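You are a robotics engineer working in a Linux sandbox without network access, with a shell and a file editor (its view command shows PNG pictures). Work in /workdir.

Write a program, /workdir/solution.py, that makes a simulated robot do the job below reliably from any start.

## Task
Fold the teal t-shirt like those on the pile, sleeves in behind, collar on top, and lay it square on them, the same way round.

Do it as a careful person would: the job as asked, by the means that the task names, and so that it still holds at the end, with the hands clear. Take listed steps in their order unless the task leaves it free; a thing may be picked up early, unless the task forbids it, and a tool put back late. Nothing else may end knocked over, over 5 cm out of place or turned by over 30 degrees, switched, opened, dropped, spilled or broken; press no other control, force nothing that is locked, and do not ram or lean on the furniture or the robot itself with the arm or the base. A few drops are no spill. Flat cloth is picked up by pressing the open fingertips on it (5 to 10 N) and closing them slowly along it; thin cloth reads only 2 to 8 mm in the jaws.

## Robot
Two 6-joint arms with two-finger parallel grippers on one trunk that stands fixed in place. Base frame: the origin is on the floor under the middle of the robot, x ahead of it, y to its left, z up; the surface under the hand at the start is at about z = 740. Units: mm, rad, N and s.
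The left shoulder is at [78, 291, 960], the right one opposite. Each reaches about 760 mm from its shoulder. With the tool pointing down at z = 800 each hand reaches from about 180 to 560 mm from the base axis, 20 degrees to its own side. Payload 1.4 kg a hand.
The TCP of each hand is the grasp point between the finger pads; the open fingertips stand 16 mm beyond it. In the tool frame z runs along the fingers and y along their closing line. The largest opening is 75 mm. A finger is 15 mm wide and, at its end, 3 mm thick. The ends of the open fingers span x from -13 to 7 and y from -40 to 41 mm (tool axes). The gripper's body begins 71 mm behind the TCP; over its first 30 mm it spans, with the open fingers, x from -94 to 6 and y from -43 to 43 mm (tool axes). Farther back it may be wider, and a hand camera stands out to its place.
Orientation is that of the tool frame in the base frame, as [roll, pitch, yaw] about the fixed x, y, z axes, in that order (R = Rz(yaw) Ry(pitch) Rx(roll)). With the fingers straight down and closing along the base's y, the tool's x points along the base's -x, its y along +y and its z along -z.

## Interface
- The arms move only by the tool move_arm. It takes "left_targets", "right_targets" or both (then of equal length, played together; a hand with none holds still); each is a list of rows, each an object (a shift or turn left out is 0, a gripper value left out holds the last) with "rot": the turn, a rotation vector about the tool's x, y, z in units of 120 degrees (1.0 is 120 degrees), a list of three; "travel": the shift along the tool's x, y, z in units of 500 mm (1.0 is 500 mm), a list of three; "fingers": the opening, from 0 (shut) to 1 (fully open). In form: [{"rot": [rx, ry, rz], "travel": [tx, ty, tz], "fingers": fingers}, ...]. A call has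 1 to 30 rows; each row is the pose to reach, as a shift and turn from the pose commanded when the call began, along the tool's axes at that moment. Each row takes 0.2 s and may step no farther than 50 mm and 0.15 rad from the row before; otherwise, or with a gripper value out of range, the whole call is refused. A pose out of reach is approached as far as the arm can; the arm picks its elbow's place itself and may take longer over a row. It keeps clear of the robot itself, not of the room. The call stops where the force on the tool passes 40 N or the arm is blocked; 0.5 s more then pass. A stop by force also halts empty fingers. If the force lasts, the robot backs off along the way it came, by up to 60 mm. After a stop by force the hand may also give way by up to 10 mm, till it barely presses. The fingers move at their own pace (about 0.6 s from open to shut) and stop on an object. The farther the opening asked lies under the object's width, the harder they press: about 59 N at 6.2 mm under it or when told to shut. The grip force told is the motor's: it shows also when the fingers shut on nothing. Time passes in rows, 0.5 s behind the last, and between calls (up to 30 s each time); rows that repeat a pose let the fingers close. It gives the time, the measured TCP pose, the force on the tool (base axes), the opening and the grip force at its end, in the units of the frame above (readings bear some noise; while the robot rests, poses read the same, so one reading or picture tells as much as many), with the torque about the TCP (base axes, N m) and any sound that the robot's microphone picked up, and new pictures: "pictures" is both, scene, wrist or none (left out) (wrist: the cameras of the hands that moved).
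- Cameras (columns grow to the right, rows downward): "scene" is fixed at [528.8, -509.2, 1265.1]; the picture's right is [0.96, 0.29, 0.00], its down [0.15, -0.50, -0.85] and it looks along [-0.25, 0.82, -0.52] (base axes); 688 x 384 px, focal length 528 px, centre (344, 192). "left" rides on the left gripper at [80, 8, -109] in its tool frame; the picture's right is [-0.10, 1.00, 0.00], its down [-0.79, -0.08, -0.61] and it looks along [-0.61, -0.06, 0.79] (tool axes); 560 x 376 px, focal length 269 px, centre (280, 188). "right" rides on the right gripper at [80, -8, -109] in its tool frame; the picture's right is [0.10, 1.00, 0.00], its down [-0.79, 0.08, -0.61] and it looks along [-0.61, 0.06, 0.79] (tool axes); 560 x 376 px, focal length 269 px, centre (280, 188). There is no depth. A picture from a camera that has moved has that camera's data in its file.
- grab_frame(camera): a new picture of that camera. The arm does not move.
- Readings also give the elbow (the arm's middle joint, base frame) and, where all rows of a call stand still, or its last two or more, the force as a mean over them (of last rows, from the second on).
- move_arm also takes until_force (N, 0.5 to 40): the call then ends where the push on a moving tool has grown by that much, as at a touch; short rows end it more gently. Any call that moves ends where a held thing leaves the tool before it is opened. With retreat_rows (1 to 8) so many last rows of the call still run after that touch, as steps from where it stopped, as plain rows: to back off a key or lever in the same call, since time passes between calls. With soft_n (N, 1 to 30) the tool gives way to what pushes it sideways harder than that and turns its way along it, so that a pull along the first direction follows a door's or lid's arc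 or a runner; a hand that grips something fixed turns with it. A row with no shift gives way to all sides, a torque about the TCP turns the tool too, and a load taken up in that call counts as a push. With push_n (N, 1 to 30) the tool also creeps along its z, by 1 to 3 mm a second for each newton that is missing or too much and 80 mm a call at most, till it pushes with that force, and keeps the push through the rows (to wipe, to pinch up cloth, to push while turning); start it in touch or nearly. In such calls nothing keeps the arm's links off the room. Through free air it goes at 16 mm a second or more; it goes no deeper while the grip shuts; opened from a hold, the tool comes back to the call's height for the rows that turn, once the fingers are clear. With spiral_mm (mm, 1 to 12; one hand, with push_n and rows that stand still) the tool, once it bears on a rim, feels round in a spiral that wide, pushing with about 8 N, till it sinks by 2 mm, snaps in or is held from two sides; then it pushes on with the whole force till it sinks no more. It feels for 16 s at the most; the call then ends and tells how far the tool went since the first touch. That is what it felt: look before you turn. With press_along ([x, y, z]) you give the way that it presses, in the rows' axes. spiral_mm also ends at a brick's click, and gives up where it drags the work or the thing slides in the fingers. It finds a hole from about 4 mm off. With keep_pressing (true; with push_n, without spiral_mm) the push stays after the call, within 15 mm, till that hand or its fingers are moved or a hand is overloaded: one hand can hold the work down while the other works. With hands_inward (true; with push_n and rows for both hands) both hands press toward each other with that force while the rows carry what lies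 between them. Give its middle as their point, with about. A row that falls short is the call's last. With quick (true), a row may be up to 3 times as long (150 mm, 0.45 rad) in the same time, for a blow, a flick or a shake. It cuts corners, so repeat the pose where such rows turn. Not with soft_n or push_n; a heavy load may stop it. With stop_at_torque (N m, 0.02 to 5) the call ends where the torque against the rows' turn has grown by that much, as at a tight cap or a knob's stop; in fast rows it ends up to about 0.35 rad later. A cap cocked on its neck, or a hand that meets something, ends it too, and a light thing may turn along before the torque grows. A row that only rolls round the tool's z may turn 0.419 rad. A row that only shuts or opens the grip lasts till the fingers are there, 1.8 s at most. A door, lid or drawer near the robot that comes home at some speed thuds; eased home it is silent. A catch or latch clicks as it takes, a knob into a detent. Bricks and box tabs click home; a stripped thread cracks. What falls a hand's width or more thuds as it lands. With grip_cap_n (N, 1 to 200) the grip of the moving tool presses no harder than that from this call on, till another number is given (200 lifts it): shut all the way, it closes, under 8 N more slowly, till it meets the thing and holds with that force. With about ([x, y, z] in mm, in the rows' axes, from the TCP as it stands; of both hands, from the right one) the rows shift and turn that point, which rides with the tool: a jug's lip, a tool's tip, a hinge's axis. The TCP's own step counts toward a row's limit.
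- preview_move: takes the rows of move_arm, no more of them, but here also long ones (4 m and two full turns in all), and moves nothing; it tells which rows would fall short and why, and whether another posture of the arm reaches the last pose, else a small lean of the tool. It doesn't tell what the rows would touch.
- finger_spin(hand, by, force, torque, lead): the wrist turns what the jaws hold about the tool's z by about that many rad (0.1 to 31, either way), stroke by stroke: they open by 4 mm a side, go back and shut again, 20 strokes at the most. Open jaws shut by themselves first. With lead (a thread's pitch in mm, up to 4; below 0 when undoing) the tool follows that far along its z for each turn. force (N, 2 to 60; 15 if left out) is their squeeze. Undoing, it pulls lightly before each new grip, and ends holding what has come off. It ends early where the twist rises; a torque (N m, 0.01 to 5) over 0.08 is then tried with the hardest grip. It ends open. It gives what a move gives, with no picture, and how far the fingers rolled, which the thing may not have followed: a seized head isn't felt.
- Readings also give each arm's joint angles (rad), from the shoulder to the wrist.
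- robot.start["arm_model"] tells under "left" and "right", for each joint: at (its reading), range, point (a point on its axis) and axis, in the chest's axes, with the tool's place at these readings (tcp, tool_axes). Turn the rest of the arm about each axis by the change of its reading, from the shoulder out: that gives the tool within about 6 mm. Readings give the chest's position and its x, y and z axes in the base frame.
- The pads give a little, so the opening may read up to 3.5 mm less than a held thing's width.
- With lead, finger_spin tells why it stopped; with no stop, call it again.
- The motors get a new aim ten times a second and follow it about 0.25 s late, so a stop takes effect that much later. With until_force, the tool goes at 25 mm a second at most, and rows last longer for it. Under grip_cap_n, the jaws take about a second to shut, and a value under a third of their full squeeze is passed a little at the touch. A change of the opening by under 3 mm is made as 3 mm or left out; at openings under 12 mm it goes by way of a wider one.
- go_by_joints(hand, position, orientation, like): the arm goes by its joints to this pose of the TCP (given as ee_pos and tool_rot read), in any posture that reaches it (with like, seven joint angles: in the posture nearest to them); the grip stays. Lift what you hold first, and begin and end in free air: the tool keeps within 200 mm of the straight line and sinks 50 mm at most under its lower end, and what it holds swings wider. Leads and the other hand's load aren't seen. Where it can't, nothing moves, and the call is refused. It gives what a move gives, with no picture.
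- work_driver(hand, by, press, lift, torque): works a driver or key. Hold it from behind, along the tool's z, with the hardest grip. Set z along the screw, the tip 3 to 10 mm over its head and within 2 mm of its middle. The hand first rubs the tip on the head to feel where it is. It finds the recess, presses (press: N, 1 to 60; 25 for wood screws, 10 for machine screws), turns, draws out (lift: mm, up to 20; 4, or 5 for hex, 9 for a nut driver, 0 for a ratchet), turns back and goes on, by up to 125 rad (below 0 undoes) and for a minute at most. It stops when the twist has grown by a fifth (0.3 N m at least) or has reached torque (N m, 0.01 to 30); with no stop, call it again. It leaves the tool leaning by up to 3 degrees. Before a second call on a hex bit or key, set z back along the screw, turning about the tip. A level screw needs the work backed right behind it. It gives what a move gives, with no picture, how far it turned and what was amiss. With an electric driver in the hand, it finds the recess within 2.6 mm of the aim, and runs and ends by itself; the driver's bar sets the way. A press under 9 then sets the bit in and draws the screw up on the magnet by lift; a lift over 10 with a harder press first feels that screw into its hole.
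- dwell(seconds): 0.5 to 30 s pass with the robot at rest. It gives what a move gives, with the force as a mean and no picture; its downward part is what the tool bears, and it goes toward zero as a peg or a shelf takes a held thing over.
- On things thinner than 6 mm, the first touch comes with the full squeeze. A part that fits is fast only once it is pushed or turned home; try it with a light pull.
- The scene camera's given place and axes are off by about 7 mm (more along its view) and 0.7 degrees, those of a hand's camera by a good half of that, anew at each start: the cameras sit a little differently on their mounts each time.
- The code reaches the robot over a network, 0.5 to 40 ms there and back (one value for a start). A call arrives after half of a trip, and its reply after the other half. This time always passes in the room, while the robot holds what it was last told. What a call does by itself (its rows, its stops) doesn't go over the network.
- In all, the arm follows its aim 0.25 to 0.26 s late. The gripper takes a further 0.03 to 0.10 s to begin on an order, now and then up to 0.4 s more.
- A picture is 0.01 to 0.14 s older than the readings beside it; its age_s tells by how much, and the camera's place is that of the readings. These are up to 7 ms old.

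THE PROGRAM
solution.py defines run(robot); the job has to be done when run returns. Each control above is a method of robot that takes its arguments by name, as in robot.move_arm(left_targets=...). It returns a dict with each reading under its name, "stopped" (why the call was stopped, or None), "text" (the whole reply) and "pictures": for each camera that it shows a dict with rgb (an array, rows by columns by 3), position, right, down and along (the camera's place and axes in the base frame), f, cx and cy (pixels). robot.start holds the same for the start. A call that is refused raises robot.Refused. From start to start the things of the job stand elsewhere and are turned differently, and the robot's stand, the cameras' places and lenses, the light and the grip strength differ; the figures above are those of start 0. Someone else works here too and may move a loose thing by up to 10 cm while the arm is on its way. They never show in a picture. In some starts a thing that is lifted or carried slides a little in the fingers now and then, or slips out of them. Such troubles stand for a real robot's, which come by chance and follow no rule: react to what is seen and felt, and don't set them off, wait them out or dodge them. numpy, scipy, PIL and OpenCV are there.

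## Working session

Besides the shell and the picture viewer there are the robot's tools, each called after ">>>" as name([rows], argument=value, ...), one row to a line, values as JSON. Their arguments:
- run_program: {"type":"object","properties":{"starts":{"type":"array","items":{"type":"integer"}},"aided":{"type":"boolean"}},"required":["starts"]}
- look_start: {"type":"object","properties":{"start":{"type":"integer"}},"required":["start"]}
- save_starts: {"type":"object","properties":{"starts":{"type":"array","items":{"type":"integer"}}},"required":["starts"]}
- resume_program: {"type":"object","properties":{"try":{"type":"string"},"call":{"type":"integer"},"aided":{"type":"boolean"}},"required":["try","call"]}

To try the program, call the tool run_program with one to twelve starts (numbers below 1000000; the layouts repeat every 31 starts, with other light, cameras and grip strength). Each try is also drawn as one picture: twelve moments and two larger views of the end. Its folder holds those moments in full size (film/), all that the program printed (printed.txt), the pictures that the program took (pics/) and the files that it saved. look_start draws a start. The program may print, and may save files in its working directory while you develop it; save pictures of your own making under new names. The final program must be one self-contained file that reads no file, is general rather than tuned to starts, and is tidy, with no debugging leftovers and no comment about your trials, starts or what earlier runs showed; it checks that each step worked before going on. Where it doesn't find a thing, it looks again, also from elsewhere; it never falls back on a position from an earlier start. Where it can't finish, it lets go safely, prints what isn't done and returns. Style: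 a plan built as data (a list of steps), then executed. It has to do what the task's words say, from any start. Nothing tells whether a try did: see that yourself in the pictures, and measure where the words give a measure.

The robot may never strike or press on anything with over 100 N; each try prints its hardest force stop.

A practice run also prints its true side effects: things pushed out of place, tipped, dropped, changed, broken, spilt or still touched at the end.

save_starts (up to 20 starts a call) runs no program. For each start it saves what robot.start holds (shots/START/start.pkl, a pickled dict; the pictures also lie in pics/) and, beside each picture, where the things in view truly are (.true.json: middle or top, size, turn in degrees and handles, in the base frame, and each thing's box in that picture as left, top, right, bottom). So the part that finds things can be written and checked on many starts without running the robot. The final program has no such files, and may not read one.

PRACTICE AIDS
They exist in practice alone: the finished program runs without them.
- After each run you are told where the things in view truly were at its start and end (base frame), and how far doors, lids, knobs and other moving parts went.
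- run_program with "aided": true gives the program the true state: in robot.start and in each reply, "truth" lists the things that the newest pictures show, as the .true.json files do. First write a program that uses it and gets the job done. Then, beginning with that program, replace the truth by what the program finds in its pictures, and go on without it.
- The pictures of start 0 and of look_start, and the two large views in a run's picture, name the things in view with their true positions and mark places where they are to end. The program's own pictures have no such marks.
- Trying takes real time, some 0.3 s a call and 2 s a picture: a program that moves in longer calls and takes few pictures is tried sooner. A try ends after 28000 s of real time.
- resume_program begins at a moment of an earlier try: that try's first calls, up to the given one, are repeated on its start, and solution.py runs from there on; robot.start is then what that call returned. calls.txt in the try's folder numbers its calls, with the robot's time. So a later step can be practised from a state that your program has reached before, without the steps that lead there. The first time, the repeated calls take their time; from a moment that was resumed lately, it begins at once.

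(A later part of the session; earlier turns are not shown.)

```bash
cd /workdir; cat p4_job.py
```

```text
# ---------------------------------------------------------------- finding and holding the shirt

WORK_SPOT, PILE_SPOT = np.array([450.0, 0.0]), np.array([410.0, -420.0])
GOOD_MATCH = 0.6
TRIES = 4
EMPTY_GAP = 0.6

# How to pinch: the opening to begin with, how deep under the table to aim, the least gap of a good hold.
Pinch = namedtuple('Pinch', 'opening depth least')


class Job:
    """What is known of the shirt and the pile, and the ways to look at them and to take hold."""

    def __init__(self, robot):
        self.arms = Arms(robot)
        self.shirt, self.pile = Shape(FLAT, Frame(*(WORK_SPOT - [200.0, 0.0]), 10.0)), None
        self.flat_views, self.earlier_calibration = [], self.arms.calibration

    def views_from(self, poses):
        if not self.arms.travel(poses, fingers=1, hold=1, pictures='both'):
            self.arms.grip(poses, 1, pictures='both')
        return self.arms.views()

    def look(self, spot, yaw=60.0, distance=300.0, height=380.0):
        """Views of a spot from both hands, one at each side of it."""
        return self.views_from({'left': viewpoint(spot, -yaw, distance, height),
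                                'right': viewpoint(spot, yaw, distance, height)})

    def look_right(self, spot, aside, distance=220.0, height=380.0):
        """Views of a spot that only the right hand gets near."""
        yaw = bearing(spot[:2] - ARM_BASE['right'][:2]) + aside
        return self.views_from({'right': viewpoint(spot, yaw, distance, height)})

    def locate(self, views, guess, others):
        """The best fit of a shape, begun where it is expected and at each flower that isn't another shape's."""
        calibration, frames = self.arms.calibration, [guess.frame]
        taken = [shape.marks()[0] for shape in others]
        for view in views:
            for _, frame in view.flowers(calibration, guess.lay.print_height):
                flower = frame.at(FLOWER_U)[:2]
                if all(np.linalg.norm(flower - other) > 60 for other in taken):
                    frames.append(frame)
                    taken.append(flower)
        fits = [fit_shape(views, guess.moved_to(frame), calibration, others)[0] for frame in frames]
        return max(fits, key=lambda shape: shape.match * shape.plausible())

    def spots_shirt(self, views, guess):
        """Whether these views show the shirt lying that way; if so it is updated. Flat, it also calibrates the arms."""
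        others = [self.pile] if self.pile and guess.lay != ON_PILE else []
        found = self.locate(views, guess, others)
        if found.match < GOOD_MATCH or not found.plausible():
            return False
        if found.lay == FLAT:
            if np.linalg.norm(found.outline() - guess.outline(), axis=1).max() > 25:
                self.forget_views()
            self.flat_views += views
            found, self.arms.calibration = fit_shape(self.flat_views, found, self.earlier_calibration, others)
        self.shirt = found
        return True

    def forget_views(self):
        self.flat_views, self.earlier_calibration = [], self.arms.calibration

    def finds_shirt(self, guess):
        """Looks for the shirt where it is expected, and from elsewhere if it doesn't show there."""
        self.forget_views()
        spot, views = guess.middle(), []
        if guess.lay == ON_PILE:
            for aside in (-35, 55, 10):
                views += self.look_right(spot, aside, 220, 420)
            return self.spots_shirt(views, guess)
        for spot, yaw, height in ((spot, 60, 380), (spot, 25, 400), (WORK_SPOT, 45, 430)):
            views += self.look(spot, yaw, height=height)
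            if self.spots_shirt(views, guess):
                return True
        return False

    def look_again(self, guess):
        if not self.finds_shirt(guess):
            raise Trouble("the shirt doesn't lie as it should")

    def undisturbed(self, views):
        """Whether close views still show the shirt where it was."""
        shirt, calibration = self.shirt, self.arms.calibration
        if not edges_in_place(views, shirt, calibration, [self.pile]):
            return False
        return self.spots_shirt(views, shirt) if shirt.lay == FLAT else flower_in_place(views, shirt, calibration)

    def press(self, places, opening, depth):
        """Presses the fingertips on the cloth at the poses that places() gives for the shirt as it lies."""
        arms = self.arms

        def targets():
            poses = raised(places(self.shirt), -depth)
            return raised(make_room(poses, arms.others(poses), level=True)[0], depth)

        def aloft(poses):
            return apart(raised(poses, 130), 110 * (len(poses) - 1))

        confirmed = False
        for _ in range(TRIES):
            poses = targets()
            arms.travel(aloft(poses), raised(poses, 100), fingers=opening)
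            arms.move(raised(poses, 2 * HOVER), step=40.0, level=True, hold=1, pictures='wrist')
            if self.undisturbed(arms.views()) or confirmed:
                poses = targets()
                arms.trim(poses)
                if arms.set_down(poses, depth):
                    return poses
            arms.travel(raised(poses, 110), aloft(poses))
            before = self.shirt.marks()
            self.look_again(self.shirt)
            confirmed = np.linalg.norm(self.shirt.marks() - before, axis=1).max() < 10
        raise Trouble("the hands can't be set down on the cloth")

    def pinch(self, places, how):
        """Presses and closes the fingers. A hand that holds too little cloth tries again a little aside and deeper."""
        arms = self.arms
        for _ in range(2):
            poses = slack = self.press(places, how.opening, how.depth)
            for attempt, aside in enumerate((5.0, -3.0, 9.0, None)):
                arms.grip(slack, 0)
                slack = {hand: pose for hand, pose in poses.items() if arms.gap(hand) < how.least}
                if not slack:
                    return poses
                if aside is None:
                    break
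                arms.grip(slack, how.opening)
                slack = {hand: pose + np.r_[aside * toward(pose[3]), 0, 0, 0] for hand, pose in slack.items()}
                arms.set_down(slack, how.depth + 2 * attempt + 2)
            arms.let_go(poses)
            self.look_again(self.shirt)
        raise Trouble('the fingers get no hold on the cloth')

    def carry(self, keys, step, **options):
        """Moves with cloth in the jaws, and tells whether that went through with the cloth still there."""
        self.arms.move(*keys, step=step, fingers=0, **options)
        return not self.arms.reply['stopped'] and all(self.arms.gap(hand) > EMPTY_GAP for hand in keys[0])

    def release(self, hands, **options):
        """Lets go; a hand that still holds the cloth up lowers it first."""
        poses = {hand: self.arms.pose(hand) for hand in hands if EMPTY_GAP < self.arms.gap(hand) < 15}
        lowered = {hand: np.r_[pose[:2], TABLE + 65, pose[3:]] for hand, pose in poses.items() if pose[2] > TABLE + 75}
        if lowered:
            self.arms.move(lowered, step=15.0)
        self.arms.let_go(hands, **options)

    def perform(self, action):
        """Runs an action, which may tell how the shirt should lie after it. While it lies as before, tries again."""
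        for _ in range(TRIES):
            expected = action(self)
            if expected is None or (expected is not self.shirt and self.finds_shirt(expected)):
                return
            self.look_again(self.shirt)
        raise Trouble('the shirt stays as it was')


# ---------------------------------------------------------------- the steps

def find_shirt(job):
    views = job.arms.views()
    for yaw, distance, height in ((30, 300, 400), (70, 280, 360)):
        views += job.look(WORK_SPOT, yaw, distance, height)
    seat_cameras(job.arms.calibration, views)
    if not job.spots_shirt(views, job.shirt):
        job.look_again(job.shirt)
    job.spots_shirt(job.look(job.shirt.frame.at(280), 65, 260, 310), job.shirt)


def find_pile(job):
    """Looks for the pile with the right hand, then takes it in from two sides."""
    guess = job.pile or Shape(PILE, Frame(*(PILE_SPOT - [FLOWER_U, 0.0]), 0.0))
    middle = guess.middle()
    for spot in (middle, middle + [0, -130], middle + [100, 60], middle + [-100, 0]):
        guess = job.locate(job.look_right(spot, 10, 270, 420), guess, [job.shirt])
        if guess.match < GOOD_MATCH:
            continue
        guess = job.locate(job.look_right(guess.middle(), -35) + job.look_right(guess.middle(), 55), guess, [job.shirt])
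        if guess.match > GOOD_MATCH:
            job.pile = guess
            return
    raise Trouble("the pile can't be seen")


HEM_X, DRAG_U, DRAG_V, SKEW = 228.0, 25.0, 120.0, 10.0


def draw_near(job):
    """Drags the shirt by its hem until the fold lines are within reach.

    One that lies askew is dragged by its farther corner alone, which also sets it straighter."""
    def hem(shirt, pull=0.0, height=0.0):
        frame = shirt.frame
        return {hand: pose_at(frame.at(DRAG_U, side * DRAG_V, height) - [pull, 0, 0], frame.angle)
                for hand, side in zip(HANDS, SIDES) if side * frame.angle < SKEW}

    def way():
        return np.mean([pose[0] for pose in hem(job.shirt).values()]) - HEM_X - DRAG_U

    for _ in range(TRIES):
        if way() < 25:
            return
        job.press(hem, 0.3, 9)
        shirt, pull = job.shirt, max(way(), 0) + 8
        job.arms.move(hem(shirt, pull, -9), step=12.0, level=True, hold=1)
        job.arms.move(hem(shirt, pull - 8, 30), hem(shirt, pull - 20, 110), step=30.0)
        job.look_again(shirt.moved_to(shirt.frame._replace(x=shirt.frame.x - pull)))
    if way() > 50:
        raise Trouble("the shirt doesn't follow the hands")


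# Where a side's fold line is pinched, as u and v at the hem and at the shoulder. The first crease rolls
# outward while the second is made. The lower half is folded narrower, so that the upper half covers it.
FIRST_LINE, SECOND_LINE = ((30.0, 81.0), (392.0, 82.0)), ((30.0, 82.0), (392.0, 89.0))
ROLL_LEFT = 3.0
SIDE_PINCH = Pinch(0.55, 18.0, 1.9)
# The way of that line: inward, height, roll.
SIDE_UP = ((15, 70, 0), (70, 150, 0), (150, 190, 0))
SIDE_DOWN = ((150, 160, 12), (60, 75, 25), (10, 40, 25))
SIDE_OUT = ((0, 30, 25), (-15, 8, 25))


def fold_side(job, side, line, landing):
    """Lifts a fold line until the flap hangs, and lays it down outward over the flap in the frame landing() gives."""
    (hem_u, hem_v), (shoulder_u, shoulder_v) = line
    far, near = HANDS[::side]

    def hands(frame, inward=0.0, height=0.0, roll=0.0, stretch=3.0, tilt=20.0):
        shoulder = frame.at(shoulder_u + stretch, side * (shoulder_v - inward) - ROLL_LEFT, height)
        hem = frame.at(hem_u - stretch, side * (hem_v - inward) - ROLL_LEFT, height)
        return {far: pose_at(shoulder, frame.angle, tilt, -side * roll), near: pose_at(hem, frame.angle, -8, -side * roll / 2)}

    tilt = job.pinch(lambda shirt: hands(shirt.frame, stretch=0), SIDE_PINCH)[far][4]
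    start, end = job.shirt.frame, landing(job.shirt.frame)
    up, down, out = ([hands(frame, *key, tilt=tilt) for key in keys]
                     for frame, keys in ((start, SIDE_UP), (start, SIDE_DOWN), (end, SIDE_OUT)))
    if job.carry(up, 30.0, hold=2):
        job.carry(down + out, 22.0, hold=1)
    job.release(HANDS)
    return Shape(ONE_SIDE[side] if job.shirt.lay == FLAT else STRIP, end)


def fold_first_side(job):
    """Folds the side behind that leaves both folds within easy reach, and sets the shirt straight in laying it down."""
    def landing(frame, side):
        return Frame(HEM_X, side * max(0, *(side * frame.at(u)[1] for u, _ in FIRST_LINE)), 0.0)

    def reach(frame, side, v):
        return np.linalg.norm((frame.at(FIRST_LINE[1][0], side * v) - ARM_BASE[HANDS[::side][0]])[:2])

    def strain(side):
        end = landing(job.shirt.frame, side)
        return max(reach(job.shirt.frame, side, 80), reach(end, -side, 60)) + abs(end.y) / 4

    side = min(SIDES, key=strain)
    return fold_side(job, side, FIRST_LINE, lambda start: landing(start, side))


def fold_second_side(job):
    return fold_side(job, -job.shirt.lay.folded[0], SECOND_LINE, lambda start: start)


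HALF_PINCH, HALF_SHARE, HALF_SLANT = Pinch(0.62, 15.0, 3.0), 0.452, 2.0
# The way of the pinched middle line: ahead, height, roll.
HALF_UP = ((8, 50, 0), (30, 95, 0), (75, 138, 0), (135, 160, 0))
HALF_OVER = ((-25, 165, 10), (-65, 142, 15))
HALF_DOWN = ((-105, 90, 20), (-128, 40, 30), (-140, 14, 30))


def fold_in_half(job):
    """Lifts the strip's middle, carries it ahead, then draws it back over the lower half, which turns under."""
    def hands(shirt, ahead=0.0, height=0.0, roll=0.0, inset=17.0):
        box, length, width = shirt.box()
        u = length * (HALF_SHARE - 0.5) + ahead
        return {hand: pose_at(box.at(u + side * HALF_SLANT, side * (width / 2 - inset), height), box.angle - 90 * side, 35, side * roll)
                for hand, side in zip(HANDS, SIDES)}

    job.pinch(hands, HALF_PINCH)
    strip = job.shirt
    for keys, step, hold in ((HALF_UP, 30.0, 1), (HALF_OVER, 35.0, 0), (HALF_DOWN, 25.0, 1)):
        if not job.carry([hands(strip, *key, inset=14) for key in keys], step, hold=hold):
            break
    job.release(HANDS)
    return Shape(BUNDLE, Frame(*strip.frame.at(HALF_DOWN[-1][0] - 15)[:2], strip.frame.angle))


TOW_PINCH, TOW_U, TOW_INSET = Pinch(0.65, 15.0, 3.5), 3.0, 14.0
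TOW_GIVE = np.array([3.0, 6.0])
TOW_HEADING, TOW_HEIGHT, TRAIL, TURN_RADIUS, LAST_RUN = -84.0, 135.0, 110.0, 50.0, 190.0
PILE_TOP = 42.0
# The way onto the pile in stages: how far short of the end, how high over the pile.
LAY_DOWN = (((170, 103), (125, 118), (88, 124)), ((55, 86), (26, 50), (9, 27)), ((0, 12),))
LEFT_PARK = pose_at([520.0, 230.0, 950.0], -90, 35)


def towing(point, heading, height, tilt, roll):
    return {'right': pose_at(np.r_[point[:2], TABLE + height], heading - TOW_HEADING, tilt, roll)}


def tow_path(start, heading, end, last_heading):
    """Places and headings of the towing hand: a turn, a straight, and a turn into line with the end.

    The part of the shirt that lies on the table follows the hand like a trailer."""
    run = np.clip((end - start) @ toward(last_heading) - 60, 60, LAST_RUN)
    tail, staging = start - TRAIL * toward(heading), end - (TRAIL + run) * toward(last_heading)

    def arc(tail, first, last):
        radius = np.sign(last - first) * TURN_RADIUS
        centre = tail + radius * toward(first + 90)
        angles = np.linspace(first, last, int(abs(last - first) / 12) + 2)
        return [(centre - radius * toward(angle + 90), angle) for angle in angles]

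    course = bearing(staging - tail)
    for _ in range(5):
        tails = arc(tail, heading, course)
        course = bearing(staging - tails[-1][0])
    cut = TURN_RADIUS * np.tan(np.radians(abs(last_heading - course) / 2))
    tails += arc(staging - cut * toward(course), course, last_heading)
    return [(tail + TRAIL * toward(angle), angle) for tail, angle in tails[1:]]


def pile_moved(job):
    """Whether the towing hand's view, helped by the free hand's, shows the pile at a new place; if so it is updated."""
    views, calibration = job.arms.views(), job.arms.calibration
    if not flower_in_place(views, job.pile, calibration):
        views += job.views_from({'left': viewpoint(job.pile.middle(), -90, 520, 300)})
        found = job.locate(views, job.pile, [])
        if flower_in_place(views, found, calibration) and not flower_in_place(views, job.pile, calibration):
            job.pile = found
            return True
    return False


def lay_on_pile(job):
    """Tows the folded shirt by the middle of its right edge to beside the pile, and from there onto it.

    The hand leans from the start as far as it has to at the pile, so that it doesn't twist the shirt."""
    def edge(shirt):
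        box, _, width = shirt.box()
        return box.at(TOW_U, TOW_INSET - width / 2), box.angle + TOW_HEADING

    def goal():
        box = job.pile.box()[0]
        return box.at(*held), box.angle + TOW_HEADING

    def tow(point, heading):
        keys = [towing(*place, TOW_HEIGHT, *lean) for place in tow_path(point, heading, *goal())]
        return job.carry(keys, 25.0, pictures='wrist')

    arms = job.arms
    arms.travel({'left': LEFT_PARK}, fingers=1)
    lean = make_room(towing(*edge(job.pile), PILE_TOP + 30, 0, 20), {})[0]['right'][4:]
    job.pinch(lambda shirt: towing(*edge(shirt), 4, lean[0], 10), TOW_PINCH)
    box, hand = job.shirt.box()[0], arms.pose('right')
    held, heading = box.to_local(hand) - TOW_GIVE, box.angle + TOW_HEADING
    start = box.at(*held)
    carried = job.carry([towing(hand, heading, 45, *lean), towing(start, heading, TOW_HEIGHT, *lean)], 20.0)
    carried = carried and tow(start, heading)
    heading = goal()[1]
    if carried and pile_moved(job):
        carried = tow(np.r_[arms.pose('right')[:2], TABLE], heading)
    end, heading = goal()
    for stage, step in zip(LAY_DOWN, (20.0, 15.0, 10.0)):
        keys = [towing(end - short * toward(heading), heading, PILE_TOP + height, *lean) for short, height in stage]
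        carried = carried and job.carry(keys, step)
        arms.trim(['right'])
    arrived = np.linalg.norm(arms.pose('right')[:2] - end[:2]) < 60
    job.release(['right'], back=40.0, rise=80.0)
    return Shape(ON_PILE, job.pile.frame) if arrived else job.shirt


def check_result(job):
    """Compares the shirt's outline and heading with the pile's."""
    box, length, width = job.pile.box()
    overhang = (abs(box.to_local(job.shirt.outline())) - [length / 2, width / 2]).max()
    if overhang > 35 or abs(wrap(job.shirt.box()[0].angle - box.angle)) > 12:
        raise Trouble("the shirt doesn't lie square on the pile")


PLAN = [
    ('find the shirt', find_shirt),
    ('find the pile', find_pile),
    ('draw the shirt within reach', draw_near),
    ('fold the first side and sleeve behind', fold_first_side),
    ('fold the second side and sleeve behind', fold_second_side),
    ('fold the lower half behind', fold_in_half),
    ('see where the pile is now', find_pile),
    ('lay the shirt on the pile', lay_on_pile),
    ('have it square on the pile', check_result),
]


def execute(job, plan):
    for index, (_, action) in enumerate(plan):
        try:
            job.perform(action)
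        except (Trouble, job.arms.robot.Refused) as trouble:
            job.release(HANDS)
            print(f"Stopped, as {trouble}. Not done: {'; '.join(name for name, _ in plan[index:])}.")
            return


def run(robot):
    execute(Job(robot), PLAN)
```

>>> run_program(starts=[22,13,9,18,19,28,11,17,3,26,29,30], aided=true)

```text
start 22: the program ran to its end; ended at 189 s after 87 calls; force stops 0; side effects: none; picture: runs/053_start22/film.png
truly, at the start (base frame, mm): teal t-shirt middle [494.0, 66.0, 742.0], its own corners (two of the hem, then the upper outer ends) [[263.0, 233.0, 742.0], [262.0, -100.0, 742.0], [608.0, -186.0, 743.0], [609.0, 318.0, 743.0]], the middle of its top edge [697.0, 66.0, 742.0], 100% lying open
truly, at the end (base frame, mm): teal t-shirt middle [486.0, -355.0, 789.0], its own corners (two of the hem, then the upper outer ends) [[563.0, -355.0, 777.0], [552.0, -399.0, 791.0], [546.0, -329.0, 779.0], [532.0, -416.0, 802.0]], the middle of its top edge [594.0, -400.0, 767.0], 28% lying open; folded teal t-shirt middle [501.0, -375.0, 750.0], turned -121.0 degrees; folded teal t-shirt middle [467.0, -413.0, 771.0], turned -136.0 degrees
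Stopped, as the shirt doesn't lie square on the pile. Not done: have it square on the pile.

start 13: the program ran to its end; ended at 173 s after 82 calls; force stops 0; side effects: none; picture: runs/053_start13/film.png
truly, at the start (base frame, mm): teal t-shirt middle [501.0, 47.0, 742.0], its own corners (two of the hem, then the upper outer ends) [[226.0, 125.0, 742.0], [339.0, -188.0, 742.0], [694.0, -151.0, 743.0], [523.0, 324.0, 743.0]], the middle of its top edge [692.0, 116.0, 742.0], 100% lying open; folded teal t-shirt middle [325.0, -325.0, 771.0], turned -80.0 degrees; folded teal t-shirt middle [336.0, -313.0, 750.0], turned -83.0 degrees
truly, at the end (base frame, mm): teal t-shirt middle [303.0, -308.0, 791.0], its own corners (two of the hem, then the upper outer ends) [[368.0, -208.0, 769.0], [403.0, -308.0, 789.0], [338.0, -251.0, 789.0], [363.0, -355.0, 797.0]], the middle of its top edge [415.0, -277.0, 783.0], 29% lying open; folded teal t-shirt middle [325.0, -325.0, 771.0], turned -80.0 degrees; folded teal t-shirt middle [336.0, -313.0, 750.0], turned -83.0 degrees
Stopped, as the shirt doesn't lie square on the pile. Not done: have it square on the pile.

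start 9: the program ran to its end; ended at 183 s after 80 calls; force stops 0; side effects: none; picture: runs/053_start9/film.png
truly, at the start (base frame, mm): teal t-shirt middle [451.0, -116.0, 742.0], its own corners (two of the hem, then the upper outer ends) [[220.0, 52.0, 742.0], [219.0, -281.0, 742.0], [564.0, -369.0, 743.0], [567.0, 136.0, 743.0]], the middle of its top edge [654.0, -117.0, 742.0], 100% lying open; folded teal t-shirt middle [498.0, -509.0, 771.0], turned -56.0 degrees; folded teal t-shirt middle [503.0, -504.0, 750.0], turned -59.0 degrees
truly, at the end (base frame, mm): teal t-shirt middle [485.0, -510.0, 792.0], its own corners (two of the hem, then the upper outer ends) [[505.0, -387.0, 776.0], [564.0, -460.0, 792.0], [504.0, -458.0, 791.0], [554.0, -490.0, 791.0]], the middle of its top edge [593.0, -467.0, 789.0], 31% lying open; folded teal t-shirt middle [498.0, -509.0, 771.0], turned -56.0 degrees; folded teal t-shirt middle [503.0, -504.0, 750.0], turned -59.0 degrees
Stopped, as the shirt doesn't lie square on the pile. Not done: have it square on the pile.

start 18: the program ran to its end; ended at 191 s after 83 calls; force stops 0; side effects: none; picture: runs/053_start18/film.png
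truly, at the start (base frame, mm): teal t-shirt middle [498.0, 44.0, 742.0], its own corners (two of the hem, then the upper outer ends) [[234.0, 153.0, 742.0], [311.0, -171.0, 742.0], [668.0, -174.0, 743.0], [551.0, 316.0, 743.0]], the middle of its top edge [695.0, 91.0, 742.0], 100% lying open; folded teal t-shirt middle [457.0, -308.0, 771.0], turned -120.0 degrees; folded teal t-shirt middle [466.0, -305.0, 750.0], turned -123.0 degrees
truly, at the end (base frame, mm): teal t-shirt middle [462.0, -296.0, 792.0], its own corners (two of the hem, then the upper outer ends) [[586.0, -247.0, 759.0], [520.0, -365.0, 790.0], [527.0, -303.0, 787.0], [539.0, -351.0, 786.0]], the middle of its top edge [568.0, -336.0, 783.0], 30% lying open; folded teal t-shirt middle [457.0, -308.0, 771.0], turned -120.0 degrees; folded teal t-shirt middle [466.0, -305.0, 750.0], turned -123.0 degrees
Stopped, as the shirt doesn't lie square on the pile. Not done: have it square on the pile.

start 19: the program ran to its end; ended at 198 s after 84 calls; force stops 0; side effects: none; picture: runs/053_start19/film.png
truly, at the start (base frame, mm): teal t-shirt middle [521.0, -55.0, 742.0], its own corners (two of the hem, then the upper outer ends) [[300.0, 125.0, 742.0], [280.0, -207.0, 742.0], [620.0, -314.0, 743.0], [651.0, 189.0, 743.0]], the middle of its top edge [724.0, -68.0, 742.0], 100% lying open
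truly, at the end (base frame, mm): teal t-shirt middle [471.0, -580.0, 793.0], its own corners (two of the hem, then the upper outer ends) [[575.0, -535.0, 792.0], [549.0, -632.0, 792.0], [529.0, -555.0, 793.0], [540.0, -604.0, 787.0]], the middle of its top edge [581.0, -610.0, 783.0], 30% lying open; folded teal t-shirt middle [480.0, -586.0, 771.0], turned -102.0 degrees; folded teal t-shirt middle [490.0, -588.0, 750.0], turned -104.0 degrees

start 28: the program ran to its end; ended at 188 s after 83 calls; force stops 0; side effects: none; picture: runs/053_start28/film.png
truly, at the start (base frame, mm): teal t-shirt middle [491.0, -72.0, 742.0], its own corners (two of the hem, then the upper outer ends) [[227.0, 35.0, 742.0], [305.0, -288.0, 742.0], [661.0, -291.0, 743.0], [544.0, 200.0, 743.0]], the middle of its top edge [688.0, -25.0, 742.0], 100% lying open
truly, at the end (base frame, mm): teal t-shirt middle [453.0, -642.0, 793.0], its own corners (two of the hem, then the upper outer ends) [[528.0, -573.0, 788.0], [557.0, -671.0, 789.0], [487.0, -582.0, 796.0], [527.0, -661.0, 789.0]], the middle of its top edge [562.0, -615.0, 783.0], 29% lying open; folded teal t-shirt middle [454.0, -630.0, 771.0], turned -68.0 degrees; folded teal t-shirt middle [462.0, -621.0, 750.0], turned -71.0 degrees
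Stopped, as the shirt doesn't lie square on the pile. Not done: have it square on the pile.

start 11: the program ran to its end; ended at 168 s after 73 calls; force stops 0; side effects: kid tee is still touched; picture: runs/053_start11/film.png
truly, at the start (base frame, mm): teal t-shirt middle [437.0, 27.0, 742.0], its own corners (two of the hem, then the upper outer ends) [[197.0, 181.0, 742.0], [215.0, -151.0, 742.0], [565.0, -219.0, 743.0], [538.0, 285.0, 743.0]], the middle of its top edge [640.0, 38.0, 742.0], 100% lying open; folded teal t-shirt middle [281.0, -466.0, 771.0], turned -107.0 degrees; folded teal t-shirt middle [291.0, -465.0, 750.0], turned -109.0 degrees
truly, at the end (base frame, mm): teal t-shirt middle [263.0, -451.0, 796.0], its own corners (two of the hem, then the upper outer ends) [[363.0, -417.0, 787.0], [352.0, -493.0, 795.0], [316.0, -424.0, 792.0], [287.0, -515.0, 793.0]], the middle of its top edge [372.0, -490.0, 799.0], 29% lying open; folded teal t-shirt middle [281.0, -466.0, 771.0], turned -107.0 degrees; folded teal t-shirt middle [291.0, -465.0, 750.0], turned -109.0 degrees

start 17: the program ran to its end; ended at 174 s after 73 calls; force stops 0; side effects: none; picture: runs/053_start17/film.png
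truly, at the start (base frame, mm): teal t-shirt middle [417.0, -103.0, 742.0], its own corners (two of the hem, then the upper outer ends) [[185.0, 63.0, 742.0], [186.0, -270.0, 742.0], [532.0, -355.0, 743.0], [531.0, 150.0, 743.0]], the middle of its top edge [620.0, -102.0, 742.0], 100% lying open
truly, at the end (base frame, mm): teal t-shirt middle [320.0, -517.0, 792.0], its own corners (two of the hem, then the upper outer ends) [[423.0, -500.0, 787.0], [393.0, -571.0, 792.0], [377.0, -501.0, 793.0], [375.0, -570.0, 792.0]], the middle of its top edge [423.0, -560.0, 783.0], 29% lying open; folded teal t-shirt middle [329.0, -536.0, 771.0], turned -116.0 degrees; folded teal t-shirt middle [338.0, -532.0, 750.0], turned -119.0 degrees

start 3: the program ran to its end; ended at 176 s after 79 calls; force stops 0; side effects: none; picture: runs/053_start3/film.png
truly, at the start (base frame, mm): teal t-shirt middle [463.0, 67.0, 742.0], its own corners (two of the hem, then the upper outer ends) [[201.0, 179.0, 742.0], [273.0, -146.0, 742.0], [630.0, -154.0, 743.0], [520.0, 339.0, 743.0]], the middle of its top edge [661.0, 112.0, 742.0], 100% lying open; folded teal t-shirt middle [461.0, -310.0, 771.0], turned -69.0 degrees; folded teal t-shirt middle [469.0, -301.0, 750.0], turned -72.0 degrees
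truly, at the end (base frame, mm): teal t-shirt middle [453.0, -310.0, 794.0], its own corners (two of the hem, then the upper outer ends) [[514.0, -226.0, 787.0], [557.0, -324.0, 794.0], [492.0, -249.0, 790.0], [517.0, -334.0, 808.0]], the middle of its top edge [566.0, -279.0, 783.0], 30% lying open; folded teal t-shirt middle [461.0, -310.0, 771.0], turned -69.0 degrees; folded teal t-shirt middle [469.0, -301.0, 750.0], turned -72.0 degrees

start 26: the program ran to its end; ended at 176 s after 83 calls; force stops 0; side effects: none; picture: runs/053_start26/film.png
truly, at the start (base frame, mm): teal t-shirt middle [516.0, 80.0, 742.0], its own corners (two of the hem, then the upper outer ends) [[244.0, 168.0, 742.0], [346.0, -149.0, 742.0], [702.0, -125.0, 743.0], [548.0, 355.0, 743.0]], the middle of its top edge [709.0, 142.0, 742.0], 100% lying open; folded teal t-shirt middle [497.0, -367.0, 771.0], turned -109.0 degrees; folded teal t-shirt middle [506.0, -365.0, 750.0], turned -111.0 degrees
truly, at the end (base frame, mm): teal t-shirt middle [480.0, -347.0, 791.0], its own corners (two of the hem, then the upper outer ends) [[581.0, -305.0, 764.0], [569.0, -402.0, 791.0], [542.0, -310.0, 788.0], [517.0, -410.0, 800.0]], the middle of its top edge [589.0, -380.0, 783.0], 29% lying open; folded teal t-shirt middle [475.0, -381.0, 771.0], turned -120.0 degrees; folded teal t-shirt middle [503.0, -367.0, 750.0], turned -113.0 degrees
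Stopped, as the shirt doesn't lie square on the pile. Not done: have it square on the pile.

start 29: the program ran to its end; ended at 186 s after 77 calls; force stops 0; side effects: none; picture: runs/053_start29/film.png
truly, at the start (base frame, mm): teal t-shirt middle [471.0, 99.0, 742.0], its own corners (two of the hem, then the upper outer ends) [[253.0, 282.0, 742.0], [228.0, -50.0, 742.0], [567.0, -162.0, 743.0], [604.0, 342.0, 743.0]], the middle of its top edge [673.0, 83.0, 742.0], 100% lying open; folded teal t-shirt middle [482.0, -442.0, 771.0], turned -100.0 degrees; folded teal t-shirt middle [491.0, -444.0, 750.0], turned -103.0 degrees
truly, at the end (base frame, mm): teal t-shirt middle [463.0, -427.0, 793.0], its own corners (two of the hem, then the upper outer ends) [[556.0, -394.0, 786.0], [540.0, -468.0, 790.0], [520.0, -385.0, 792.0], [520.0, -487.0, 798.0]], the middle of its top edge [584.0, -430.0, 783.0], 29% lying open; folded teal t-shirt middle [481.0, -442.0, 771.0], turned -100.0 degrees; folded teal t-shirt middle [491.0, -444.0, 750.0], turned -103.0 degrees; workshop tees sign middle [780.0, -500.0, 776.0], turned -106.0 degrees

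start 30: the program ran to its end; ended at 194 s after 80 calls; force stops 0; side effects: none; picture: runs/053_start30/film.png
truly, at the start (base frame, mm): teal t-shirt middle [506.0, -120.0, 742.0], its own corners (two of the hem, then the upper outer ends) [[283.0, 57.0, 742.0], [267.0, -275.0, 742.0], [608.0, -378.0, 743.0], [633.0, 126.0, 743.0]], the middle of its top edge [709.0, -130.0, 742.0], 100% lying open; folded teal t-shirt middle [379.0, -407.0, 771.0], turned -102.0 degrees; folded teal t-shirt middle [389.0, -409.0, 750.0], turned -105.0 degrees
truly, at the end (base frame, mm): teal t-shirt middle [369.0, -398.0, 792.0], its own corners (two of the hem, then the upper outer ends) [[481.0, -324.0, 779.0], [438.0, -442.0, 791.0], [424.0, -368.0, 791.0], [436.0, -430.0, 790.0]], the middle of its top edge [480.0, -441.0, 783.0], 32% lying open; folded teal t-shirt middle [379.0, -407.0, 771.0], turned -102.0 degrees; folded teal t-shirt middle [389.0, -409.0, 750.0], turned -105.0 degrees
```

```bash
cd /workdir; cat gv.py; python3 gv.py '053*' 4
```

```text
# final top views with the pile's outline (green), and the 25 mm limit (yellow)
from cv import *
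from tv import ortho
T=[]
for d in runs(sys.argv[1]):
    if not os.path.exists(d+'/stateH.pkl'): continue
    job=loadp(sorted(glob.glob(d+'/state?.pkl'))[-1])[-1];f=sorted(glob.glob(f'{d}/fit_[H-K]*.pkl'),key=lambda f:(f.split('fit_')[1][0],num(f)))[-1];views,guess,cal,others,sh=loadp(f)
    v=[v for v in views if v.name=='right'][-1];im=cv2.imread(f.replace('fit_','').replace('.pkl','_right.jpg'));fr=job.pile.box()[0];s=.85;H=165;W=145
    im=ortho(v,cal,im,fr,H,W,795,s)[0];im=np.ascontiguousarray(np.clip(im*(125/np.percentile(im[...,1],60)),0,255).astype('u1'))
    px=lambda uv:(int((W-uv[1])/s),int((H-uv[0])/s))
    for e,c in((0,(0,255,0)),(25,(0,255,255))): cv2.rectangle(im,px((114.5+e,94.5+e)),px((-114.5-e,-94.5-e)),c,1)
    lg=open(d+'/log.txt').read();t=re.findall(r'truth own (.*) ext (.*) neck (\S+) top (\S+) \| piles (\S+)',lg)[-1];tp=Frame(*map(float,t[4].split(',')))
    ext=tp.to_local(np.array(eval(t[1])));neck=tp.to_local(np.array(eval(t[2])));hem=tp.to_local(np.array(eval(t[0])))
    for p in ext: cv2.circle(im,px(p),3,(0,0,255),-1)
    cv2.circle(im,px(neck),3,(255,0,255),-1)
    var=re.findall(r'variant (.*)',lg);b=sh.box()[0]
    cv2.putText(im,d.split('/')[-1].replace('start','')+' '+(var[-1] if var else '')+' top'+t[3][:3],(2,12),0,.45,(255,255,255),1);T.append(im)
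    print(d[-11:],'ext',np.round(ext).astype(int).tolist(),'neck',np.round(neck),'fit',np.round(fr.to_local([b.x,b.y])),'ang %.1f fl %.1f'%(b.angle-fr.angle,sh.frame.angle-job.pile.frame.angle),'pile err',np.round(np.r_[tp.to_local([fr.x,fr.y]),fr.angle-tp.angle],1))
n=int(sys.argv[2]) if len(sys.argv)>2 else 4
T+=[0*T[0]]*(-len(T)%n);cv2.imwrite('/workdir/pics/m.png',np.vstack([np.hstack(T[i:i+n]) for i in range(0,len(T),n)]))
/053_start3 ext [[-110, 82], [-102, -74], [94, -98], [101, 97]] neck [109.  -9.] fit [ 4. -0.] ang 0.9 fl 0.1 pile err [ 0.4 -0.2 -0.6]
/053_start9 ext [[-111, 82], [-99, -84], [90, -109], [83, 109]] neck [102. -18.] fit [0. 2.] ang 7.0 fl 2.0 pile err [ 5.3  1.4 -0.4]
053_start11 ext [[-99, -83], [83, -86], [88, 86], [-128, 79]] neck [94.  4.] fit [-8.  6.] ang 3.8 fl 2.8 pile err [ 3.2 -2.8  0. ]
053_start13 ext [[-133, 80], [-89, -80], [103, -58], [79, 116]] neck [97. 32.] fit [-5. 15.] ang 6.5 fl 8.5 pile err [ 1.5  4.  -0.7]
053_start17 ext [[-87, -90], [95, -81], [72, 124], [-121, 82]] neck [95. 20.] fit [-6.  3.] ang 7.8 fl 6.4 pile err [-0.7  0.3 -1.2]
053_start18 ext [[-94, -83], [105, -78], [77, 137], [-115, 70]] neck [110.  31.] fit [ 3. 12.] ang 7.7 fl 8.4 pile err [ 8.6  3.6 -0.3]
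053_start19 ext [[-89, -96], [93, -100], [78, 118], [-111, 72]] neck [104.  -2.] fit [-2. -4.] ang 3.4 fl 0.9 pile err [-0.4  1.8  0.6]
053_start22 ext [[-76, -60], [118, 30], [26, 184], [-152, 77]] neck [ 79. 100.] fit [ -4. -18.] ang -5.0 fl 5.4 pile err [-6.9 52.4 19.1]
053_start26 ext [[-75, -76], [116, -36], [61, 143], [-133, 84]] neck [98. 58.] fit [-9. -7.] ang -1.7 fl 3.9 pile err [14.9 29.2 10.6]
053_start28 ext [[-100, 78], [-104, -75], [83, -123], [103, 82]] neck [106. -27.] fit [  3. -16.] ang -3.4 fl -3.6 pile err [ 2.3 -2.  -0.6]
053_start29 ext [[-119, -66], [98, -72], [82, 119], [-125, 87]] neck [99. 30.] fit [-3.  4.] ang 5.6 fl 6.4 pile err [ 2.3  3.3 -1.1]
053_start30 ext [[-94, -86], [98, -101], [88, 116], [-117, 77]] neck [106. -12.] fit [ 4. -3.] ang 5.0 fl 0.8 pile err [ 1.6  0.4 -0.5]
```

View /workdir/pics/m.png

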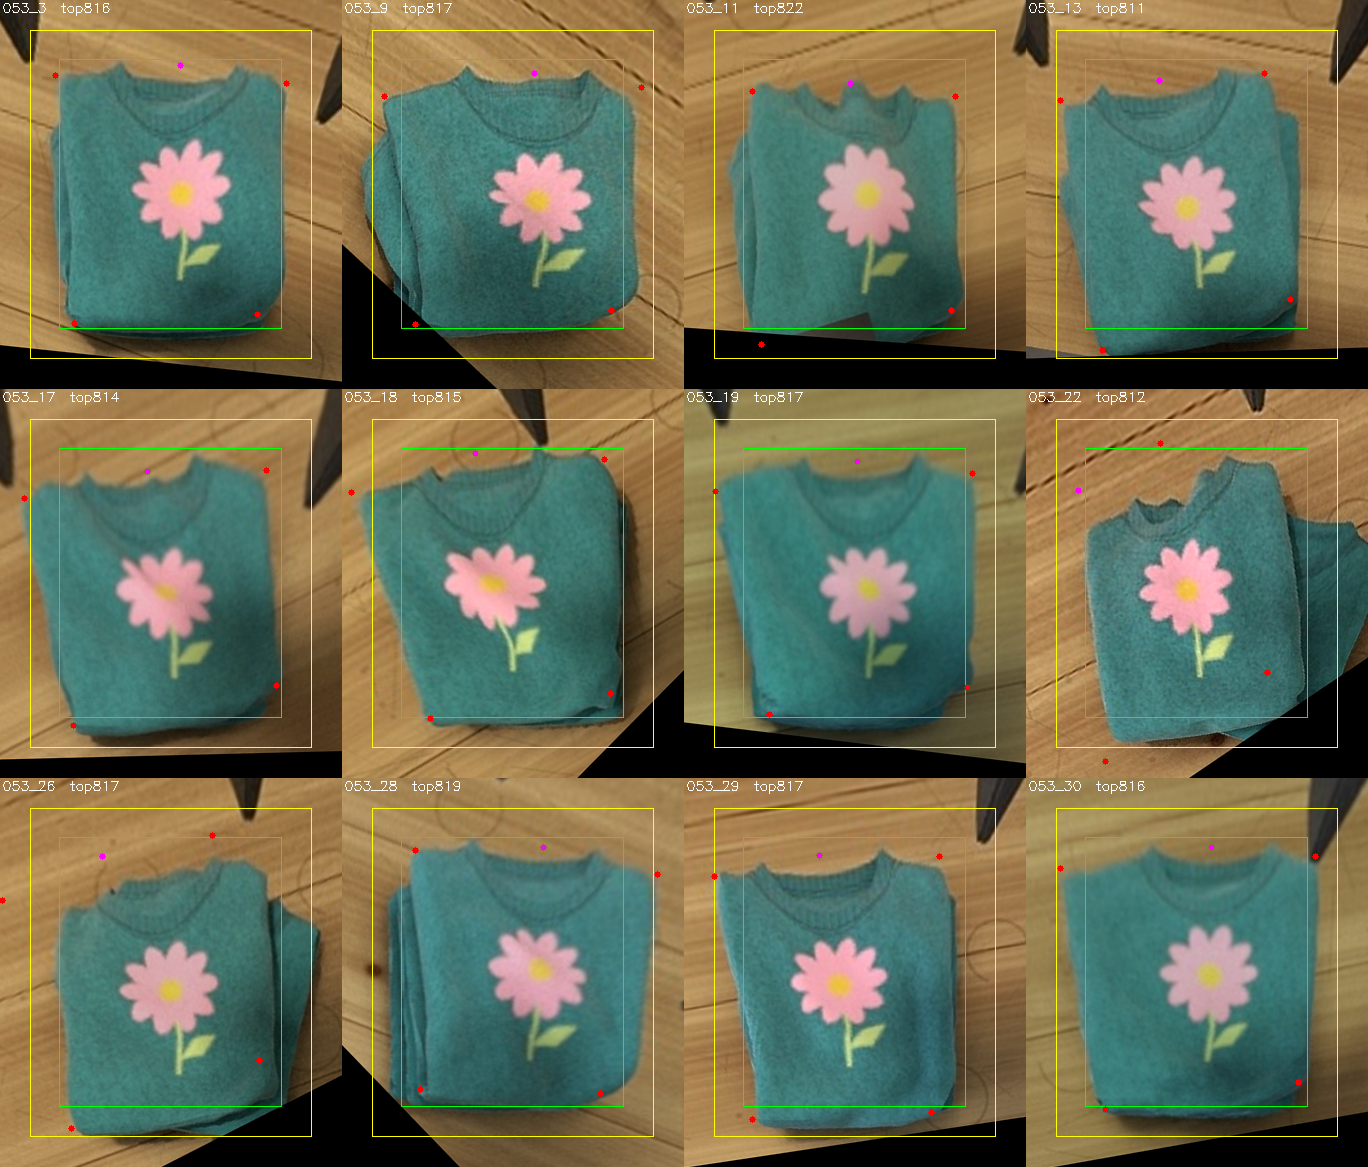

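```bash
cd /workdir; for r in 052 053; do for d in runs/${r}_*; do echo $d $(grep -E '  (slide|cross)' $d/log.txt | tr -s ' ' | tr '\n' ' '); done; done
```

```text
runs/052_start11 slide [382.3 0.9 5.7] [ 598.3 -343. -17. ] theta 0 cross [ 587.8 -322.7 -16.1] [ 598.3 -343. -17. ] held [-87.9 -56.7] tilt 0 n 35
runs/052_start13 slide [390.6 -16.6 2. ] [551.9 -67. 9.3] theta 0 cross [526.5 -53.5 13.6] [551.9 -67. 9.3] held [-87.7 -54.2] tilt 0 n 35
runs/052_start17 slide [385.8 8.6 -0.7] [ 661.2 -466.5 -27.3] theta 0 cross [ 665.3 -437.9 -22.4] [ 661.2 -466.5 -27.3] held [-85.2 -56.3] tilt 0 n 35
runs/052_start18 slide [384.6 -4.9 1.2] [ 697.8 -154.8 35.7] theta 66 cross [ 687. -147.4 44.3] [ 697.8 -154.8 35.7] held [-82.3 -62.2] tilt 26 n 29
runs/052_start19 slide [401. 10.6 -0.9] [ 717.9 -379.9 22.4] theta 34 cross [ 702.6 -381.2 9.2] [ 717.9 -379.9 22.4] held [-76.8 -64.5] tilt 20 n 32
runs/052_start22 slide [390.1 -5.9 1.3] [ 713.8 -196.9 45.1] theta 72 cross [ 696.9 -171.4 37.9] [ 713.8 -196.9 45.1] held [-79. -69.7] tilt 25 n 29
runs/052_start26 slide [393.8 -1.3 1.1] [ 701.5 -169.3 46.5] theta 66 cross [ 683.8 -176.1 43.9] [ 701.5 -169.3 46.5] held [-80.6 -65.1] tilt 25 n 29
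runs/052_start28 slide [393.6 10.2 3.4] [ 625. -335.3 21.4] theta 0 cross [ 615.5 -315.1 20.6] [ 625. -335.3 21.4] held [-94.3 -57.7] tilt 0 n 35
runs/052_start29 slide [385.7 -5.8 -0.8] [ 720.4 -233.9 22.6] theta 34 cross [ 701.8 -220.3 22.8] [ 720.4 -233.9 22.6] held [-72.6 -64.6] tilt 21 n 32
runs/052_start3 slide [393.3 -2.5 3.1] [634.4 -17.2 20.4] theta 0 cross [619.3 -11.9 23.4] [634.4 -17.2 20.4] held [-80.4 -58.6] tilt 4 n 35
runs/052_start30 slide [397.3 6.2 2.3] [ 685.4 -255.9 -12.6] theta 0 cross [ 674.4 -232.4 -5.4] [ 685.4 -255.9 -12.6] held [-85.6 -52.3] tilt 0 n 35
runs/052_start9 slide [388.2 -0. -0.7] [ 602.1 -179.7 33.7] theta 0 cross [ 592.6 -172.1 33.5] [ 602.1 -179.7 33.7] held [-87.5 -62.2] tilt 0 n 35
runs/053_start11 slide [389.4 -4.8 1.8] [ 595.2 -362.1 -17. ] theta 0 cross [ 592.1 -348.3 -13.8] [ 595.2 -362.1 -17. ] held [-102.1 -60.2] tilt 0 n 34
runs/053_start13 slide [391.8 -17. 2.3] [558. -86.3 9.3] theta 0 cross [549.7 -80.3 10.7] [558. -86.3 9.3] held [-95.4 -56.5] tilt 0 n 34
runs/053_start17 slide [385.9 3.2 -0.4] [ 654.6 -484.9 -27.2] theta 0 cross [ 657. -473.1 -22.1] [ 654.6 -484.9 -27.2] held [-91.7 -60.5] tilt 0 n 34
runs/053_start18 slide [388.7 0.5 3.8] [ 700.4 -157.2 38.5] theta 69 cross [ 696.4 -164.1 39.9] [ 700.4 -157.2 38.5] held [-97.6 -55.3] tilt 24 n 30
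runs/053_start19 slide [380.7 5. -2.3] [ 712.7 -382.3 29.1] theta 40 cross [ 701.2 -395.4 16.7] [ 712.7 -382.3 29.1] held [-88.2 -63.1] tilt 25 n 32
runs/053_start22 slide [386.5 -0.7 4.7] [ 715.1 -198.5 48.1] theta 75 cross [ 682.7 -173.9 36. ] [ 715.1 -198.5 48.1] held [-95.5 -56.1] tilt 19 n 30
runs/053_start26 slide [396.8 -12.1 0.4] [ 703.8 -169.8 49.3] theta 69 cross [ 695.2 -181.7 47.4] [ 703.8 -169.8 49.3] held [-102.8 -59.2] tilt 29 n 30
runs/053_start28 slide [387.7 7.5 -0.8] [ 634.7 -353. 21.4] theta 0 cross [ 638.6 -345.1 19.9] [ 634.7 -353. 21.4] held [-94.1 -54.7] tilt 6 n 34
runs/053_start29 slide [383.3 -13.7 1. ] [ 715.7 -236.4 29.4] theta 40 cross [ 708.4 -239.1 29.4] [ 715.7 -236.4 29.4] held [-101.8 -54.6] tilt 21 n 32
runs/053_start3 slide [391.1 -9.3 2.5] [644.1 -35.2 20.4] theta 0 cross [643.3 -31.9 22.5] [644.1 -35.2 20.4] held [-90.2 -55.7] tilt 6 n 34
runs/053_start30 slide [390. -1.7 -1.9] [ 683.3 -275.4 -12.5] theta 0 cross [ 678.8 -262.5 -9.1] [ 683.3 -275.4 -12.5] held [-94.1 -65.8] tilt 0 n 34
runs/053_start9 slide [387.6 2.1 -2.6] [ 616.7 -195.6 33.6] theta 0 cross [ 617.9 -192.5 33.4] [ 616.7 -195.6 33.6] held [-93. -63.5] tilt 4 n 34
```

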